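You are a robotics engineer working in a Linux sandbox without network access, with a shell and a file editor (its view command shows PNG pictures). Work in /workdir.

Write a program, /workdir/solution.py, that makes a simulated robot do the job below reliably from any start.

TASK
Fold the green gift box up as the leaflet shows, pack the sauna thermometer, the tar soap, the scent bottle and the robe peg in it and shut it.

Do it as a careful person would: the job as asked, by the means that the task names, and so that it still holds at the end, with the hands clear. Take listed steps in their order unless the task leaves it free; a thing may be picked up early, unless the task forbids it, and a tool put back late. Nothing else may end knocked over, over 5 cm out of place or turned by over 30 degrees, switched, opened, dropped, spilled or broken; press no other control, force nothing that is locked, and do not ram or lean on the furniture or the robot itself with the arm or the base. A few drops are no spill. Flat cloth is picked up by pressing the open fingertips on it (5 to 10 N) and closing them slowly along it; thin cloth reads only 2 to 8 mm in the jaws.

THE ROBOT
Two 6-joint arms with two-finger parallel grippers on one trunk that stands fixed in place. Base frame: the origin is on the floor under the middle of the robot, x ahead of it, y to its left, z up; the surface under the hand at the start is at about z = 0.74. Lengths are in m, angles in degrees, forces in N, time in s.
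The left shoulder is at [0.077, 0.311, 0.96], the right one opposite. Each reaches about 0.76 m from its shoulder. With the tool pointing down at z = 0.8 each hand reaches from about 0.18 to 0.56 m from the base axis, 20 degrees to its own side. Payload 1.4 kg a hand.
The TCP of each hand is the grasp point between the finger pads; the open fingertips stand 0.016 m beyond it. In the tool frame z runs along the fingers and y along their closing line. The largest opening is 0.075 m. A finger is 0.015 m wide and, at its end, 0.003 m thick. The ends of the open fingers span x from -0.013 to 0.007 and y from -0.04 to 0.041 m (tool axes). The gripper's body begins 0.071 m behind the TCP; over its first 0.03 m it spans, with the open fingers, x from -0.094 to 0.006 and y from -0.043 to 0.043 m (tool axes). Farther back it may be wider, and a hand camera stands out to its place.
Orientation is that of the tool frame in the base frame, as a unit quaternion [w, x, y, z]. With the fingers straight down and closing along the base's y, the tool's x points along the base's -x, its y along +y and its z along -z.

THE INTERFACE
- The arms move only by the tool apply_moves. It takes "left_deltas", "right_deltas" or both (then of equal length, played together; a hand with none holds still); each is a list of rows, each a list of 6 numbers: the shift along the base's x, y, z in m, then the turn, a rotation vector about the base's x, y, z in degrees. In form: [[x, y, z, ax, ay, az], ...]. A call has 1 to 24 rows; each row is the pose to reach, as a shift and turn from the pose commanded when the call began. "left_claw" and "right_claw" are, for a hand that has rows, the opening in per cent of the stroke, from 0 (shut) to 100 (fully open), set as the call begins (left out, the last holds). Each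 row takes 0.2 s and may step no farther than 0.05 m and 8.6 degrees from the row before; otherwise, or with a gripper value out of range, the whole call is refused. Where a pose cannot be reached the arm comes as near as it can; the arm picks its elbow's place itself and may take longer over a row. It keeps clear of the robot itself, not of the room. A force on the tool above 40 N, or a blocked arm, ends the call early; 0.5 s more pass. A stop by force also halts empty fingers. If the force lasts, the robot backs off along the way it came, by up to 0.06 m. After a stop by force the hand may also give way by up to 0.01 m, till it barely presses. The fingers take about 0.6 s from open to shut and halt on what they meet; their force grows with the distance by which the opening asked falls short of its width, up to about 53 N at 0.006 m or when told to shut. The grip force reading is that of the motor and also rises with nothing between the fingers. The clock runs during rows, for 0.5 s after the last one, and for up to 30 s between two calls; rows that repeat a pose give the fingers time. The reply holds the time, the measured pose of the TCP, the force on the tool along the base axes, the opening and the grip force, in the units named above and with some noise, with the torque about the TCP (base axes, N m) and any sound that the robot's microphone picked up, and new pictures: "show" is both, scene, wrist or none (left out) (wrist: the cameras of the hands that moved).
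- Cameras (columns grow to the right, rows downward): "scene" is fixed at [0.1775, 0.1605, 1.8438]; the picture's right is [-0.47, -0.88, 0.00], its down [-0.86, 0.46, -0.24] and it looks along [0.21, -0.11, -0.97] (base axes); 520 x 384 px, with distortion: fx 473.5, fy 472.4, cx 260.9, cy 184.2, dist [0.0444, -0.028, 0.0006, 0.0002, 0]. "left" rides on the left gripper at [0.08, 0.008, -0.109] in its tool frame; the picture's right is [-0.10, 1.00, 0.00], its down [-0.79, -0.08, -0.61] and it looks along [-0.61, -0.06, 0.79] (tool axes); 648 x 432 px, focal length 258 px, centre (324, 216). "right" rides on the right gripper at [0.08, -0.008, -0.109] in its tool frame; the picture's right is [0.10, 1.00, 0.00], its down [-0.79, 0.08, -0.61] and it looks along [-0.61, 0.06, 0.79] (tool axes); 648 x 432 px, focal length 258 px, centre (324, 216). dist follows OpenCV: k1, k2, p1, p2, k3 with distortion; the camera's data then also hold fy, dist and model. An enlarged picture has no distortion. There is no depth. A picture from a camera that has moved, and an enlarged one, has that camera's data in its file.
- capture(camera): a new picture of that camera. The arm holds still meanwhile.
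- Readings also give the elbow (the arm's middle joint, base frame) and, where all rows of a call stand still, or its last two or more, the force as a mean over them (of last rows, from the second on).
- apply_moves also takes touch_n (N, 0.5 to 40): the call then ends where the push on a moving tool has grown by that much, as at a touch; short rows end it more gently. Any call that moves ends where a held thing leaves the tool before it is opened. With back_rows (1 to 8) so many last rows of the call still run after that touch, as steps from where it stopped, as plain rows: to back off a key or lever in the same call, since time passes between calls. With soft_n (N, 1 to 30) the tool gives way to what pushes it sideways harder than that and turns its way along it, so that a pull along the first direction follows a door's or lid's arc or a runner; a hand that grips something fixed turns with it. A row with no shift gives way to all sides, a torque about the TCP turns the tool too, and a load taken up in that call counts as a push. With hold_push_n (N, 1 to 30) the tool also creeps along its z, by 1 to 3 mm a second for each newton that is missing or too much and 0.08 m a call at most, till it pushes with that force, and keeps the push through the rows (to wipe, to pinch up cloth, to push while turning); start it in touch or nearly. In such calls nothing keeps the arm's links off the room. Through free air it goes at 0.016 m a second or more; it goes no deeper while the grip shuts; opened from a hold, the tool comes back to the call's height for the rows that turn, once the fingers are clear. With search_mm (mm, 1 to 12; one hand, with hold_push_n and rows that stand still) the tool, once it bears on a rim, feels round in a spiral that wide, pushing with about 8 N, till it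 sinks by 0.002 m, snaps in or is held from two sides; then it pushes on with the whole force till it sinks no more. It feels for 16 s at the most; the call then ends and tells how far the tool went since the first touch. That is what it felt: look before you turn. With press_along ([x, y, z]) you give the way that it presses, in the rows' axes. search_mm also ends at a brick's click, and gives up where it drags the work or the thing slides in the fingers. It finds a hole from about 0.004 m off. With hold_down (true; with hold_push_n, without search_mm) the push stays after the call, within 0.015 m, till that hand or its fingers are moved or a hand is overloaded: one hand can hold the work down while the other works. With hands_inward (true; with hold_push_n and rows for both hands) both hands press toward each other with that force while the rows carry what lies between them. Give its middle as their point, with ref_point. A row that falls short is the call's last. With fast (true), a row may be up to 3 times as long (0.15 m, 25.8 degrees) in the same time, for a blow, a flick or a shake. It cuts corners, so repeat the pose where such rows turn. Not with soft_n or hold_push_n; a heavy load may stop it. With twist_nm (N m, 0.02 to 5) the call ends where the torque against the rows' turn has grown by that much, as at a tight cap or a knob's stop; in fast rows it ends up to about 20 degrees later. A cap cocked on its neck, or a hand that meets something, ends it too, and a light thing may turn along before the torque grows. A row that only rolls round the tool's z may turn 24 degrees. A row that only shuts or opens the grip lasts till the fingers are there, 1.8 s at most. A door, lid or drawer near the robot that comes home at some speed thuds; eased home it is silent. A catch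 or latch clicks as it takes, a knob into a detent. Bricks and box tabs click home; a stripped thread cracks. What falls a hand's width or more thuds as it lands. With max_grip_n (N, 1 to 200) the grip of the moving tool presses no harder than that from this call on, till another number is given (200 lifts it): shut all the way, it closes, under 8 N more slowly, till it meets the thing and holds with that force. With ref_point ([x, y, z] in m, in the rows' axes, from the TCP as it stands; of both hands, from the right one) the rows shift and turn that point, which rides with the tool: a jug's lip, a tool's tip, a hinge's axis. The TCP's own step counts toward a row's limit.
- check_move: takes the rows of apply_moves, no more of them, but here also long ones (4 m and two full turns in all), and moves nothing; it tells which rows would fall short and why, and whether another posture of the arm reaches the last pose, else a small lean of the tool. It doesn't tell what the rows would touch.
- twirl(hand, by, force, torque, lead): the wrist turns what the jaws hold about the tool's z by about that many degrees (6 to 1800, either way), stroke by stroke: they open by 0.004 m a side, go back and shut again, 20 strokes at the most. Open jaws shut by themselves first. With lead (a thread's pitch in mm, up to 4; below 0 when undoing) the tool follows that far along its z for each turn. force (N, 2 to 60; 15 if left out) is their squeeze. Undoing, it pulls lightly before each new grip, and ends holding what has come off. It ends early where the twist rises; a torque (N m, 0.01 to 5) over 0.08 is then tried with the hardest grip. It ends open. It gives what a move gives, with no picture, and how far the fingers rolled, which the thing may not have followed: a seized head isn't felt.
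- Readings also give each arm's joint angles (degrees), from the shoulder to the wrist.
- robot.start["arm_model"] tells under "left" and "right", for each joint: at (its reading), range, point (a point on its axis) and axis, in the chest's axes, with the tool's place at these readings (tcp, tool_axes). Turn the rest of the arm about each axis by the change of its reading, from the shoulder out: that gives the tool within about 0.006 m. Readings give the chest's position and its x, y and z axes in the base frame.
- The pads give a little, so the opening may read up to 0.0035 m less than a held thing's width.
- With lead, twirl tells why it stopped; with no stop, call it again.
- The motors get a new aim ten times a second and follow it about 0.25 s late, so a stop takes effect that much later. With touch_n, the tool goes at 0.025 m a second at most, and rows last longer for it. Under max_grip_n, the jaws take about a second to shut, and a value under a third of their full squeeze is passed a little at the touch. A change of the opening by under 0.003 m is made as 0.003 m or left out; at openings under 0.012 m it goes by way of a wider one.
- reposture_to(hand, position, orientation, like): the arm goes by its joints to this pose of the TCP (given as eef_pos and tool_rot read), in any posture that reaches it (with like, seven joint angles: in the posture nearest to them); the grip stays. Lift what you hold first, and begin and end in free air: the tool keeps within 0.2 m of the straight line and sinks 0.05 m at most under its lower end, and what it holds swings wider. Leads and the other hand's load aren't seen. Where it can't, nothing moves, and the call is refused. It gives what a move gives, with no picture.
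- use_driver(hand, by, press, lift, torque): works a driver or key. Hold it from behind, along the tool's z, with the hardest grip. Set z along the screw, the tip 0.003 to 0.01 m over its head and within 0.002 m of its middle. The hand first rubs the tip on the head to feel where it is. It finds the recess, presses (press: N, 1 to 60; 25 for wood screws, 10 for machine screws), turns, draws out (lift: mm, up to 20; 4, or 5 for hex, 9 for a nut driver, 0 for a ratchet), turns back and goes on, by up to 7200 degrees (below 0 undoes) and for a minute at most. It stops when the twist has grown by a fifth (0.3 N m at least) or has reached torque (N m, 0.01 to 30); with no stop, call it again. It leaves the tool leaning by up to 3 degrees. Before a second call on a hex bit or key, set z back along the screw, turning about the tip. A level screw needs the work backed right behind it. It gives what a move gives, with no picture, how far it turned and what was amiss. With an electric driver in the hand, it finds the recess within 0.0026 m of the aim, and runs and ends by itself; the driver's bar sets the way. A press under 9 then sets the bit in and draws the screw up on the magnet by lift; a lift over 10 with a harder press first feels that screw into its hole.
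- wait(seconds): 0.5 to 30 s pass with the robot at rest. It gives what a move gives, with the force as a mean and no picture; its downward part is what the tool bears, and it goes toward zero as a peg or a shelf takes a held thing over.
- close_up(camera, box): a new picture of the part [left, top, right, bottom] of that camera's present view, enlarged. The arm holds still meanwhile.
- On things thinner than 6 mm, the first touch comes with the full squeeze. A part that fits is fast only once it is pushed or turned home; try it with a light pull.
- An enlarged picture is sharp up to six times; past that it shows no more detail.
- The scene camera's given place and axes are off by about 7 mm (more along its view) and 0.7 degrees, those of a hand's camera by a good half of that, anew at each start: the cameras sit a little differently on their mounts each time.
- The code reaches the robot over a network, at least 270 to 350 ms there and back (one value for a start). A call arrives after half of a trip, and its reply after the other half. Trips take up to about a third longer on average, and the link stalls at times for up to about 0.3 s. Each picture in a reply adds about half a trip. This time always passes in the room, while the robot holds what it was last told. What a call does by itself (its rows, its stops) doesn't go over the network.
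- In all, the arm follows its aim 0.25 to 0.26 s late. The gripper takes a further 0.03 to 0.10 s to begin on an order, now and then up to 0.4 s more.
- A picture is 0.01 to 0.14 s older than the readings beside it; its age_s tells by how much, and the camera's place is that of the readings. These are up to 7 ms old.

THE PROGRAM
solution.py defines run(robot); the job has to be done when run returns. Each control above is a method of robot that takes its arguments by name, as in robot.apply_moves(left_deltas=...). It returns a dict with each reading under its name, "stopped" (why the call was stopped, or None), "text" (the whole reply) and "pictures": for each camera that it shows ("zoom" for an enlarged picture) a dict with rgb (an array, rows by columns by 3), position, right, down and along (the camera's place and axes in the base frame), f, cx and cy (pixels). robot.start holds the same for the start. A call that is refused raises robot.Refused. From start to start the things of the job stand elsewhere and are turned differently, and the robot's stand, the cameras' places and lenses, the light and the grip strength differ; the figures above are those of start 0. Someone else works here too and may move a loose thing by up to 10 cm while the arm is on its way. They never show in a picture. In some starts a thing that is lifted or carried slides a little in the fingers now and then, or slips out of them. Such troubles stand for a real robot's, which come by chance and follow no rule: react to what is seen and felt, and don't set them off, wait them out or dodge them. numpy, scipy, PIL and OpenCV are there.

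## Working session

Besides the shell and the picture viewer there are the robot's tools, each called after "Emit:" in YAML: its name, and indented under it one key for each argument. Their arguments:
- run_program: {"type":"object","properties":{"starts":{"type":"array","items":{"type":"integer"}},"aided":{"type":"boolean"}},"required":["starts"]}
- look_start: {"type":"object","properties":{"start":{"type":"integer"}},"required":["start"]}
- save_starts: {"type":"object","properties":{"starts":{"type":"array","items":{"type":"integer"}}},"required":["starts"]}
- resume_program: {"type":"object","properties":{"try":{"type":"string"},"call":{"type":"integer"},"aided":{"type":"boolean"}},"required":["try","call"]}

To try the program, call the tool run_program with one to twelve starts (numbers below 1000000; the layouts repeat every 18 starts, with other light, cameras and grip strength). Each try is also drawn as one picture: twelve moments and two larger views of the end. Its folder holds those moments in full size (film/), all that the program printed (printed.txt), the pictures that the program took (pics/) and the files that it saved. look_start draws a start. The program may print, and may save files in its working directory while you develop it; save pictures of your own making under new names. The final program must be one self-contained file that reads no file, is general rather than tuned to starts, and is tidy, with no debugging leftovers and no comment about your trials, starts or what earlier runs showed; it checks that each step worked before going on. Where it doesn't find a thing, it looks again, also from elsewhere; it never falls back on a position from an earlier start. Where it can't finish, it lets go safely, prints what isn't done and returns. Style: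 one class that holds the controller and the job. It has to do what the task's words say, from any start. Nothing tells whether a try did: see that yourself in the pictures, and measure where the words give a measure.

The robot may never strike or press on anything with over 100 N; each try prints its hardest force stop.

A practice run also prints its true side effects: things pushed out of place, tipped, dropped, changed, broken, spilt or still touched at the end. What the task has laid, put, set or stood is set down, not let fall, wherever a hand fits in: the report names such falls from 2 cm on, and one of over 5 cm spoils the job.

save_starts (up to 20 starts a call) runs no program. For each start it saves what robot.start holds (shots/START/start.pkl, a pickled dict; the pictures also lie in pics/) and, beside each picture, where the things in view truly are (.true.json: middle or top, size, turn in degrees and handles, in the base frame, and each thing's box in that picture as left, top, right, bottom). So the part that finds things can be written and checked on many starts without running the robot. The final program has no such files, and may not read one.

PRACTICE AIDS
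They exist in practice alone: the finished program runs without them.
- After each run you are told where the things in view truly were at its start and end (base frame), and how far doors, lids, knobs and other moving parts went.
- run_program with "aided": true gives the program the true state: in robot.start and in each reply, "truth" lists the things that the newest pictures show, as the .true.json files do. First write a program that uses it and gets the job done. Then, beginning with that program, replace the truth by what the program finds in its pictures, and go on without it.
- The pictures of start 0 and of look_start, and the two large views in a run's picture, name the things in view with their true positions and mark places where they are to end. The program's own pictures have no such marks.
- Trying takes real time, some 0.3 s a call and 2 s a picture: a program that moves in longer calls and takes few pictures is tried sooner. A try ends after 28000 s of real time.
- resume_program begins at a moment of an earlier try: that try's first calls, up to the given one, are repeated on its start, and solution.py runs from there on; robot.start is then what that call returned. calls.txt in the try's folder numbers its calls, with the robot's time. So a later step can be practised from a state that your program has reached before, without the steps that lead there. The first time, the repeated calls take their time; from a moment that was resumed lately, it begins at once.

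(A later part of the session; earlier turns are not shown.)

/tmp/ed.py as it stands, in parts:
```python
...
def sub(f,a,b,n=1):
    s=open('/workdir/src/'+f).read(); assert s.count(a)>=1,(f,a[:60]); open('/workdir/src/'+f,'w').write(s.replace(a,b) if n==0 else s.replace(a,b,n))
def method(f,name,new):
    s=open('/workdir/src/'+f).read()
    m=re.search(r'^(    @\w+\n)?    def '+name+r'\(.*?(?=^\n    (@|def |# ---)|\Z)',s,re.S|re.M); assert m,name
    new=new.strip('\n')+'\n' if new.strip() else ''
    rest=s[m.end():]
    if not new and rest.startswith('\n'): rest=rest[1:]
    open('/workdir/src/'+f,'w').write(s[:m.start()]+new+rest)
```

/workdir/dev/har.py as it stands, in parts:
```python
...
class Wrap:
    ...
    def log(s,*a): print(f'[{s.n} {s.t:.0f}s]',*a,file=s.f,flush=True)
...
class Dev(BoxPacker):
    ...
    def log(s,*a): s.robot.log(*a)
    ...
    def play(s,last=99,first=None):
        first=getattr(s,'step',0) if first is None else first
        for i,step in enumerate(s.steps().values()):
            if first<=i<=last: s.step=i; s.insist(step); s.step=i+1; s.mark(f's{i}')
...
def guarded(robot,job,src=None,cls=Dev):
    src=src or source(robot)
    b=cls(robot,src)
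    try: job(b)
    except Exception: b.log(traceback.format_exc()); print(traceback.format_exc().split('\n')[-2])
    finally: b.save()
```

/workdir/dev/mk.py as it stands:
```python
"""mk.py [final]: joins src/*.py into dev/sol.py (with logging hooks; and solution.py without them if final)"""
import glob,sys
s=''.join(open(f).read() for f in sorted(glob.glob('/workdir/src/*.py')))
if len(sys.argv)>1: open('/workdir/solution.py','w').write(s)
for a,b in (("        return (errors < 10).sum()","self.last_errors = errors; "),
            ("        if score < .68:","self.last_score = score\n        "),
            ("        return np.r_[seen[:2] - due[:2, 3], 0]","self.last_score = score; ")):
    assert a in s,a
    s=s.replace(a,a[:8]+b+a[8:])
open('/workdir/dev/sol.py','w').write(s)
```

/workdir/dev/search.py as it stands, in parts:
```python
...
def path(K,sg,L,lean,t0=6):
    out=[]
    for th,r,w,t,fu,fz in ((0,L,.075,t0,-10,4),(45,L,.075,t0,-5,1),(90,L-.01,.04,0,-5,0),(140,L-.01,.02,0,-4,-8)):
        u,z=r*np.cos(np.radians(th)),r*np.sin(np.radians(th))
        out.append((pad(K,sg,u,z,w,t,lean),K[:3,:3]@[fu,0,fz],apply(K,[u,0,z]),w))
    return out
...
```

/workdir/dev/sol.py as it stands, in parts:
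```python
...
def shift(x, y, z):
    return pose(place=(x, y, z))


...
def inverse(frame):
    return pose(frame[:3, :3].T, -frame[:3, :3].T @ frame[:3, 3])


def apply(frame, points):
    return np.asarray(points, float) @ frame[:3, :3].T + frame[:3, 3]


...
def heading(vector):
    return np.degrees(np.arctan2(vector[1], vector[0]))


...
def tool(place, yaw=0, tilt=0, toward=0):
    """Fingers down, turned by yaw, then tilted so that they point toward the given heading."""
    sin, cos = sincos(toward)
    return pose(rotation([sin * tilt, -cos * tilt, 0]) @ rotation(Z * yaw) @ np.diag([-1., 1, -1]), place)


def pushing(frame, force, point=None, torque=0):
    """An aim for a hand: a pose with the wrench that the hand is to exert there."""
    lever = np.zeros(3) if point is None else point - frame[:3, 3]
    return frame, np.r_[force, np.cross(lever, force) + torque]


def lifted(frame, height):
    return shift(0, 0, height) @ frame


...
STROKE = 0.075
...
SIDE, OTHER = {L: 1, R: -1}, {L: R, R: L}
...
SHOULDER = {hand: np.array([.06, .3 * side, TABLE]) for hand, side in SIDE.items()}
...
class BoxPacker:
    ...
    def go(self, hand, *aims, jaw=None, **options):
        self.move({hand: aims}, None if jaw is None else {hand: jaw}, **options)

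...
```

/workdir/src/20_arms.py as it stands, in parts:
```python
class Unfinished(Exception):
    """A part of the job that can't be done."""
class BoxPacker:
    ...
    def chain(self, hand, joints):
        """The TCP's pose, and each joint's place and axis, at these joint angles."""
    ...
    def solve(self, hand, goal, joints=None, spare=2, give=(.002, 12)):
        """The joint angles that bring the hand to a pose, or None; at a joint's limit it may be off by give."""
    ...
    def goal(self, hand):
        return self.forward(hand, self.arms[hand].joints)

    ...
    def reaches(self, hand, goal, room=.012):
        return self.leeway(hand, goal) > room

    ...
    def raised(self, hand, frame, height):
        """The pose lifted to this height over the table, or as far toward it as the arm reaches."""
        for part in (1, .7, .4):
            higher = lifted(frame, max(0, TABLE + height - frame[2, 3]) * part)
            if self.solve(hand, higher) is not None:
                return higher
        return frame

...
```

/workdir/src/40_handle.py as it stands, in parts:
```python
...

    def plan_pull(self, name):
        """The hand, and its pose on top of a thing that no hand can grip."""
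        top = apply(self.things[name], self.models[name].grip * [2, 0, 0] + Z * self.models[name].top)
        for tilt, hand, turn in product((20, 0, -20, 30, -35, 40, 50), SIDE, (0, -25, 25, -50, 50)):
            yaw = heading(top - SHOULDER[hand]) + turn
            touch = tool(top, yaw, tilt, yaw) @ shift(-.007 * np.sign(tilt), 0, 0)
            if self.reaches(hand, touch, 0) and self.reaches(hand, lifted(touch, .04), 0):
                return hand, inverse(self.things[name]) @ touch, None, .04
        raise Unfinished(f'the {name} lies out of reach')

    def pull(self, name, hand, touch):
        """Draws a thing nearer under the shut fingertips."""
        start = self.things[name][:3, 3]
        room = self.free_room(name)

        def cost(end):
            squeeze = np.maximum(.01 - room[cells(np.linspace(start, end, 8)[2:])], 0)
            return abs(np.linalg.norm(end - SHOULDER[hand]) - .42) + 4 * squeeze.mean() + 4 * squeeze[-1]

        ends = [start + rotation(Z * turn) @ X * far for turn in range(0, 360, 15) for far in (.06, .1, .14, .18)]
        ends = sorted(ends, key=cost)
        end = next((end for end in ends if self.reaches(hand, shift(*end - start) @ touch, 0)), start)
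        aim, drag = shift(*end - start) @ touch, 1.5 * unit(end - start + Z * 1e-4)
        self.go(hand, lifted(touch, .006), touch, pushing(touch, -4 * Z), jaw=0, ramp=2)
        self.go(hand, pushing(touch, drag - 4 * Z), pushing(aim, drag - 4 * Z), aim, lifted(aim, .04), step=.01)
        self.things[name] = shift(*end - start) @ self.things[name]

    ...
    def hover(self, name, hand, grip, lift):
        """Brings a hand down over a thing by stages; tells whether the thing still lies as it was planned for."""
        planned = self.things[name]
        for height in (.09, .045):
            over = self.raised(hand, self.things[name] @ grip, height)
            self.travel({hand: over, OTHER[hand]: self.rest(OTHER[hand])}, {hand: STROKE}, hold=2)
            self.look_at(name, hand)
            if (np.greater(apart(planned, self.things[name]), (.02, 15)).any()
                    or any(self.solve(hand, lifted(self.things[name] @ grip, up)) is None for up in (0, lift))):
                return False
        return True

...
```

```bash
cd /workdir && python3 - <<'E'
import sys; sys.path.insert(0,'dev')
from ed import *
method('src/40_handle.py','plan_pull','''    def plan_pull(self, name):
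        """The hand, and its pose on top of a thing that no hand can grip; a rolled hand reaches farther."""
        top, plans = apply(self.things[name], self.models[name].grip * [2, 0, 0] + Z * self.models[name].top), []
        leans = chain(product((20, 0, -20, 30, -35), (0,)), product((20, 30, 40, 45), (105, -105)))
        for (tilt, roll), hand, turn in product(leans, SIDE, (0, -25, 25, -50, 50)):
            yaw = heading(top - SHOULDER[hand]) + turn
            touch = tool(top, yaw + roll, tilt, yaw)
            touch = touch @ shift(*np.sign(touch[2, :2].round(2)) * [.007, .003], 0)
            if self.reaches(hand, touch, 0) and self.reaches(hand, lifted(touch, .04), 0):
                cost = abs(tilt - 15) + abs(roll) / 10 + abs(turn) / 3 + max(0, 60 - self.solve(hand, touch)[2])
                plans.append((cost, hand, inverse(self.things[name]) @ touch, None, .04))
        if not plans:
            raise Unfinished(f'the {name} lies out of reach')
        return min(plans, key=lambda plan: plan[0])[1:]
''')
sub('src/40_handle.py','''        self.go(hand, lifted(touch, .006), touch, pushing(touch, -4 * Z), jaw=0, ramp=2)
        self.go(hand, pushing(touch, drag - 4 * Z), pushing(aim, drag - 4 * Z), aim, lifted(aim, .04), step=.01)
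''','''        self.go(hand, self.goal(hand), jaw=0, hold=3)
        self.go(hand, lifted(touch, .006), touch, pushing(touch, -4 * Z), ramp=2)
        self.go(hand, pushing(touch, drag - 4 * Z), pushing(aim, drag - 4 * Z), aim, lifted(aim, .04), step=.005)
''')
sub('src/40_handle.py',"over = self.raised(hand, self.things[name] @ grip, height)\n","over = self.raised(hand, self.things[name] @ grip, height + STROKE / 2 * abs(grip[2, 1]))\n")
E
cat dev/ed.py | head -20; python3 dev/mk.py; cat > solution.py <<'E'
import sys; sys.path.insert(0,'/workdir/dev')
from har import *
class D(Dev):
    def plan_pull(s,name):
        t=time.process_time(); r=super().plan_pull(name); T=s.things[name]@r[1]
        s.log('PULL',r[0],'tilt',np.degrees(np.arccos(-T[2,2])).round(),s.solve(r[0],T).round(),round(time.process_time()-t,1)); return r
def run(robot): guarded(robot,lambda b:b.play(12,12),cls=D)
E
```

```text
import re
def sub(f,a,b,n=1):
    s=open('/workdir/src/'+f).read(); assert s.count(a)>=1,(f,a[:60]); open('/workdir/src/'+f,'w').write(s.replace(a,b) if n==0 else s.replace(a,b,n))
def method(f,name,new):
    s=open('/workdir/src/'+f).read()
    m=re.search(r'^(    @\w+\n)?    def '+name+r'\(.*?(?=^\n    (@|def |# ---)|\Z)',s,re.S|re.M); assert m,name
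    new=new.strip('\n')+'\n' if new.strip() else ''
    rest=s[m.end():]
    if not new and rest.startswith('\n'): rest=rest[1:]
    open('/workdir/src/'+f,'w').write(s[:m.start()]+new+rest)Traceback (most recent call last):
  File "<stdin>", line 3, in <module>
  File "/workdir/dev/ed.py", line 5, in method
    s=open('/workdir/src/'+f).read()
      ~~~~^^^^^^^^^^^^^^^^^^^
FileNotFoundError: [Errno 2] No such file or directory: '/workdir/src/src/40_handle.py'
```

Emit:
resume_program:
  try: "135_start356"
  call: 412
  aided: false

```text
start 356: the program ran to its end; ended at 1465 s after 188 calls; force stops 0; side effects: none; picture: runs/141_start356/film.png
truly, at the start (base frame, m): green gift box middle [0.365, -0.029, 0.741], turned -174.0 degrees; sauna thermometer middle [0.694, 0.162, 0.752], turned 120.0 degrees; green gift box inside top [0.365, -0.031, 0.743], turned -174.0 degrees; tar soap middle [0.257, 0.306, 0.752], turned -16.0 degrees; scent bottle middle [0.486, -0.429, 0.752], turned 154.0 degrees; robe peg middle [0.285, -0.439, 0.755], turned 101.0 degrees; green gift box front wall middle [0.354, 0.076, 0.742], turned to 0.0 degrees (shut 90.0, open 0.0); green gift box wall top middle [0.351, 0.103, 0.742], turned to 0.0 degrees (shut 90.0, open 0.0); green gift box inner wall middle [0.348, 0.13, 0.742], turned to 0.0 degrees (shut 90.0, open 0.0); green gift box right front ear middle [0.229, 0.064, 0.742], turned to 0.0 degrees (shut 90.0, open 0.0); green gift box right back ear middle [0.251, -0.147, 0.741], turned to 0.0 degrees (shut 90.0, open 0.0); green gift box right side middle [0.24, -0.042, 0.741], turned to 0.0 degrees (shut 90.0, open 0.0); green gift box left front ear middle [0.478, 0.091, 0.742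], turned to -0.0 degrees (shut 90.0, open 0.0); green gift box back wall middle [0.376, -0.134, 0.741], turned to 0.0 degrees (shut 90.0, open 0.0); green gift box right lid wing middle [0.272, -0.25, 0.741], turned to 0.0 degrees (shut 90.0, open 0.0); green gift box lid middle [0.386, -0.234, 0.742], turned to -0.0 degrees (shut 90.0, open 0.0)
truly, at the end (base frame, m): green gift box middle [0.35, -0.002, 0.741], turned 179.0 degrees; sauna thermometer middle [0.738, 0.202, 0.752], turned 110.0 degrees; green gift box inside top [0.35, -0.004, 0.743], turned 179.0 degrees; tar soap middle [0.328, 0.415, 0.752], turned 24.0 degrees; scent bottle middle [0.486, -0.429, 0.752], turned 154.0 degrees; robe peg middle [0.285, -0.439, 0.755], turned 101.0 degrees; green gift box wall top middle [0.351, 0.076, 0.79], turned to 85.6 degrees (shut 90.0, open 0.0); green gift box inner wall middle [0.351, 0.073, 0.766], turned to 93.5 degrees (shut 90.0, open 0.0); green gift box front wall middle [0.351, 0.08, 0.766], turned to 89.4 degrees (shut 90.0, open 0.0); green gift box lid flap middle [0.346, -0.295, 0.758], turned to 57.3 degrees (shut 90.0, open 0.0); green gift box lid middle [0.347, -0.208, 0.742], turned to -0.0 degrees (shut 90.0, open 0.0); green gift box right side middle [0.249, -0.001, 0.766], turned to 91.5 degrees (shut 90.0, open 0.0); green gift box left side middle [0.45, -0.003, 0.766], turned to 91.5 degrees (shut 90.0, open 0.0); green gift box left lid wing middle [0.442, -0.213, 0.76], turned to 96.3 degrees (shut 90.0, open 0.0); green gift box right lid wing middle [0.252, -0.21, 0.76], turned to 95.5 degrees (shut 90.0, open 0.0); green gift box right back ear middle [0.275, -0.079, 0.765], turned to 91.7 degrees (shut 90.0, open 0.0)
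truly, parts that move: green gift box front wall turns from 90 (shut) to 0 (open) degrees: 0 at the start, 0 to 89.4 on the way, 89.4 at the end; green gift box wall top turns from 90 (shut) to 0 (open) degrees: 0 at the start, 0 to 85.6 on the way, 85.6 at the end; green gift box inner wall turns from 90 (shut) to 0 (open) degrees: 0 at the start, 0 to 93.5 on the way, 93.5 at the end; green gift box right front ear turns from 90 (shut) to 0 (open) degrees: 0 at the start, 0 to 0 on the way, 0 at the end; green gift box right back ear turns from 90 (shut) to 0 (open) degrees: 0 at the start, 0 to 91.7 on the way, 91.7 at the end; green gift box right side turns from 90 (shut) to 0 (open) degrees: 0 at the start, 0 to 91.5 on the way, 91.5 at the end; green gift box left front ear turns from 90 (shut) to 0 (open) degrees: -0 at the start, -0 to -0 on the way, -0 at the end; green gift box back wall turns from 90 (shut) to 0 (open) degrees: 0 at the start, 0 to 0 on the way, 0 at the end
sol.Unfinished: the sauna thermometer is not in the box
```

```bash
cd /workdir && python3 - <<'E'
import sys; sys.path.insert(0,'dev')
from ed import *
method('40_handle.py','plan_pull','''    def plan_pull(self, name):
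        """The hand, and its pose on top of a thing that no hand can grip; a rolled hand reaches farther."""
        top, plans = apply(self.things[name], self.models[name].grip * [2, 0, 0] + Z * self.models[name].top), []
        leans = chain(product((20, 0, -20, 30, -35), (0,)), product((20, 30, 40, 45), (105, -105)))
        for (tilt, roll), hand, turn in product(leans, SIDE, (0, -25, 25, -50, 50)):
            yaw = heading(top - SHOULDER[hand]) + turn
            touch = tool(top, yaw + roll, tilt, yaw)
            touch = touch @ shift(*np.sign(touch[2, :2].round(2)) * [.007, .003], 0)
            if self.reaches(hand, touch, 0) and self.reaches(hand, lifted(touch, .04), 0):
                cost = abs(tilt - 15) + abs(roll) / 10 + abs(turn) / 3 + max(0, 60 - self.solve(hand, touch)[2])
                plans.append((cost, hand, inverse(self.things[name]) @ touch, None, .04))
        if not plans:
            raise Unfinished(f'the {name} lies out of reach')
        return min(plans, key=lambda plan: plan[0])[1:]
''')
sub('40_handle.py','''        self.go(hand, lifted(touch, .006), touch, pushing(touch, -4 * Z), jaw=0, ramp=2)
        self.go(hand, pushing(touch, drag - 4 * Z), pushing(aim, drag - 4 * Z), aim, lifted(aim, .04), step=.01)
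''','''        self.go(hand, self.goal(hand), jaw=0, hold=3)
        self.go(hand, lifted(touch, .006), touch, pushing(touch, -4 * Z), ramp=2)
        self.go(hand, pushing(touch, drag - 4 * Z), pushing(aim, drag - 4 * Z), aim, lifted(aim, .04), step=.005)
''')
sub('40_handle.py',"over = self.raised(hand, self.things[name] @ grip, height)\n","over = self.raised(hand, self.things[name] @ grip, height + STROKE / 2 * abs(grip[2, 1]))\n")
E
python3 dev/mk.py && grep -n "rolled hand" dev/sol.py
```

```text
1363:        """The hand, and its pose on top of a thing that no hand can grip; a rolled hand reaches farther."""
```

Emit:
resume_program:
  try: "135_start356"
  call: 412
  aided: false

```text
start 356: the program ran to its end; ended at 1056 s after 37 calls; force stops 0; side effects: none; picture: runs/142_start356/film.png
truly, at the start (base frame, m): green gift box middle [0.365, -0.029, 0.741], turned -174.0 degrees; sauna thermometer middle [0.694, 0.162, 0.752], turned 120.0 degrees; green gift box inside top [0.365, -0.031, 0.743], turned -174.0 degrees; tar soap middle [0.257, 0.306, 0.752], turned -16.0 degrees; scent bottle middle [0.486, -0.429, 0.752], turned 154.0 degrees; robe peg middle [0.285, -0.439, 0.755], turned 101.0 degrees; green gift box front wall middle [0.354, 0.076, 0.742], turned to 0.0 degrees (shut 90.0, open 0.0); green gift box wall top middle [0.351, 0.103, 0.742], turned to 0.0 degrees (shut 90.0, open 0.0); green gift box inner wall middle [0.348, 0.13, 0.742], turned to 0.0 degrees (shut 90.0, open 0.0); green gift box right front ear middle [0.229, 0.064, 0.742], turned to 0.0 degrees (shut 90.0, open 0.0); green gift box right back ear middle [0.251, -0.147, 0.741], turned to 0.0 degrees (shut 90.0, open 0.0); green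 gift box right side middle [0.24, -0.042, 0.741], turned to 0.0 degrees (shut 90.0, open 0.0); green gift box left front ear middle [0.478, 0.091, 0.742], turned to -0.0 degrees (shut 90.0, open 0.0); green gift box back wall middle [0.376, -0.134, 0.741], turned to 0.0 degrees (shut 90.0, open 0.0); green gift box right lid wing middle [0.272, -0.25, 0.741], turned to 0.0 degrees (shut 90.0, open 0.0); green gift box lid middle [0.386, -0.234, 0.742], turned to -0.0 degrees (shut 90.0, open 0.0)
truly, at the end (base frame, m): green gift box middle [0.35, -0.002, 0.741], turned 179.0 degrees; sauna thermometer middle [0.399, -0.007, 0.755], turned 89.0 degrees; green gift box inside top [0.35, -0.004, 0.743], turned 179.0 degrees; tar soap middle [0.328, 0.415, 0.752], turned 24.0 degrees; scent bottle middle [0.486, -0.429, 0.752], turned 154.0 degrees; robe peg middle [0.285, -0.439, 0.755], turned 101.0 degrees; green gift box wall top middle [0.351, 0.076, 0.79], turned to 85.6 degrees (shut 90.0, open 0.0); green gift box inner wall middle [0.351, 0.073, 0.766], turned to 93.5 degrees (shut 90.0, open 0.0); green gift box front wall middle [0.351, 0.08, 0.766], turned to 89.4 degrees (shut 90.0, open 0.0); green gift box lid flap middle [0.346, -0.295, 0.758], turned to 57.3 degrees (shut 90.0, open 0.0); green gift box lid middle [0.347, -0.208, 0.742], turned to -0.0 degrees (shut 90.0, open 0.0); green gift box right side middle [0.249, -0.001, 0.766], turned to 91.5 degrees (shut 90.0, open 0.0); green gift box left side middle [0.451, -0.003, 0.766], turned to 91.5 degrees (shut 90.0, open 0.0); green gift box left lid wing middle [0.442, -0.213, 0.76], turned to 96.3 degrees (shut 90.0, open 0.0); green gift box right lid wing middle [0.252, -0.21, 0.76],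 turned to 95.5 degrees (shut 90.0, open 0.0); green gift box right back ear middle [0.275, -0.079, 0.765], turned to 91.7 degrees (shut 90.0, open 0.0)
truly, parts that move: green gift box front wall turns from 90 (shut) to 0 (open) degrees: 0 at the start, 0 to 89.4 on the way, 89.4 at the end; green gift box wall top turns from 90 (shut) to 0 (open) degrees: 0 at the start, 0 to 85.6 on the way, 85.6 at the end; green gift box inner wall turns from 90 (shut) to 0 (open) degrees: 0 at the start, 0 to 93.5 on the way, 93.5 at the end; green gift box right front ear turns from 90 (shut) to 0 (open) degrees: 0 at the start, 0 to 0 on the way, 0 at the end; green gift box right back ear turns from 90 (shut) to 0 (open) degrees: 0 at the start, 0 to 91.7 on the way, 91.7 at the end; green gift box right side turns from 90 (shut) to 0 (open) degrees: 0 at the start, 0 to 91.5 on the way, 91.5 at the end; green gift box left front ear turns from 90 (shut) to 0 (open) degrees: -0 at the start, -0 to -0 on the way, -0 at the end; green gift box back wall turns from 90 (shut) to 0 (open) degrees: 0 at the start, 0 to 0 on the way, 0 at the end
```

```bash
cd /workdir && grep -v "^\[.*\] ~" runs/142_start356/log.txt | cut -c1-200 | head -50
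```

```text
[412 961s] PULL left tilt 30.0 [  6.  63.  64.  23.  88. 102.] 0.5
[415 970s] thing ometer 1 0.90 
[417 974s] thing ometer 1 0.88 
[417 974s] PULL left tilt 45.0 [  3.  70.  61.   4.  87. 102.] 0.4
[419 980s] thing ometer 1 0.87 
[421 984s] thing ometer 1 0.88 
[427 1004s] thing ometer 1 0.89 
[431 1014s] seen 0.353,0.001,180 
[433 1020s] thing ometer 1 0.87 
[435 1024s] thing ometer 1 0.85 
[440 1038s] slip 0.42 [0. 0. 0.]
[446 1048s] thing ometer 1 0.88 
[449 1055s] seen 0.353,0.001,180 
[449 1055s] MARK s12
[449 1055s] MARK end
```

```bash
cd /workdir && cp -r src bak/src_0243 && python3 dev/mk.py final && wc -l solution.py && awk 'length>120' solution.py | wc -l && python3 -m pyflakes solution.py 2>&1 | head; grep -n "open(\|pickle\|import\|print(" solution.py; cat dev/mk.py
```

```text
2035 solution.py
0
python3.13: No module named pyflakes
8:from collections import namedtuple
9:from contextlib import suppress
10:from functools import cache, partial
11:from itertools import chain, cycle, product, repeat, starmap
12:from types import SimpleNamespace
14:import cv2
15:import numpy as np
16:from scipy import ndimage
17:from scipy.optimize import least_squares
877:        blank = cv2.dilate(self.footprint(self.first_box, {}), np.ones((7, 7)))
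887:    def footprint(box, angles, names=PANELS):
912:            mask = self.footprint(on_table(*GRID[125, 200, :2], yaw), {})[35:216, 110:291]
1329:        room = np.minimum(self.room, ndimage.distance_transform_edt(1 - self.footprint(self.box, self.angles)) * CELL)
1492:        used = sum(self.footprint(blend(start, end, part), angles) for part in (.25, .5, .75, 1)
1973:        print('Trying again:', trouble)
2031:            print(f'The job is not finished: {trouble}. Still to do: {"; ".join(steps)}.')
"""mk.py [final]: joins src/*.py into dev/sol.py (with logging hooks; and solution.py without them if final)"""
import glob,sys
s=''.join(open(f).read() for f in sorted(glob.glob('/workdir/src/*.py')))
if len(sys.argv)>1: open('/workdir/solution.py','w').write(s)
for a,b in (("        return (errors < 10).sum()","self.last_errors = errors; "),
            ("        if score < .68:","self.last_score = score\n        "),
            ("        return np.r_[seen[:2] - due[:2, 3], 0]","self.last_score = score; ")):
    assert a in s,a
    s=s.replace(a,a[:8]+b+a[8:])
open('/workdir/dev/sol.py','w').write(s)
```

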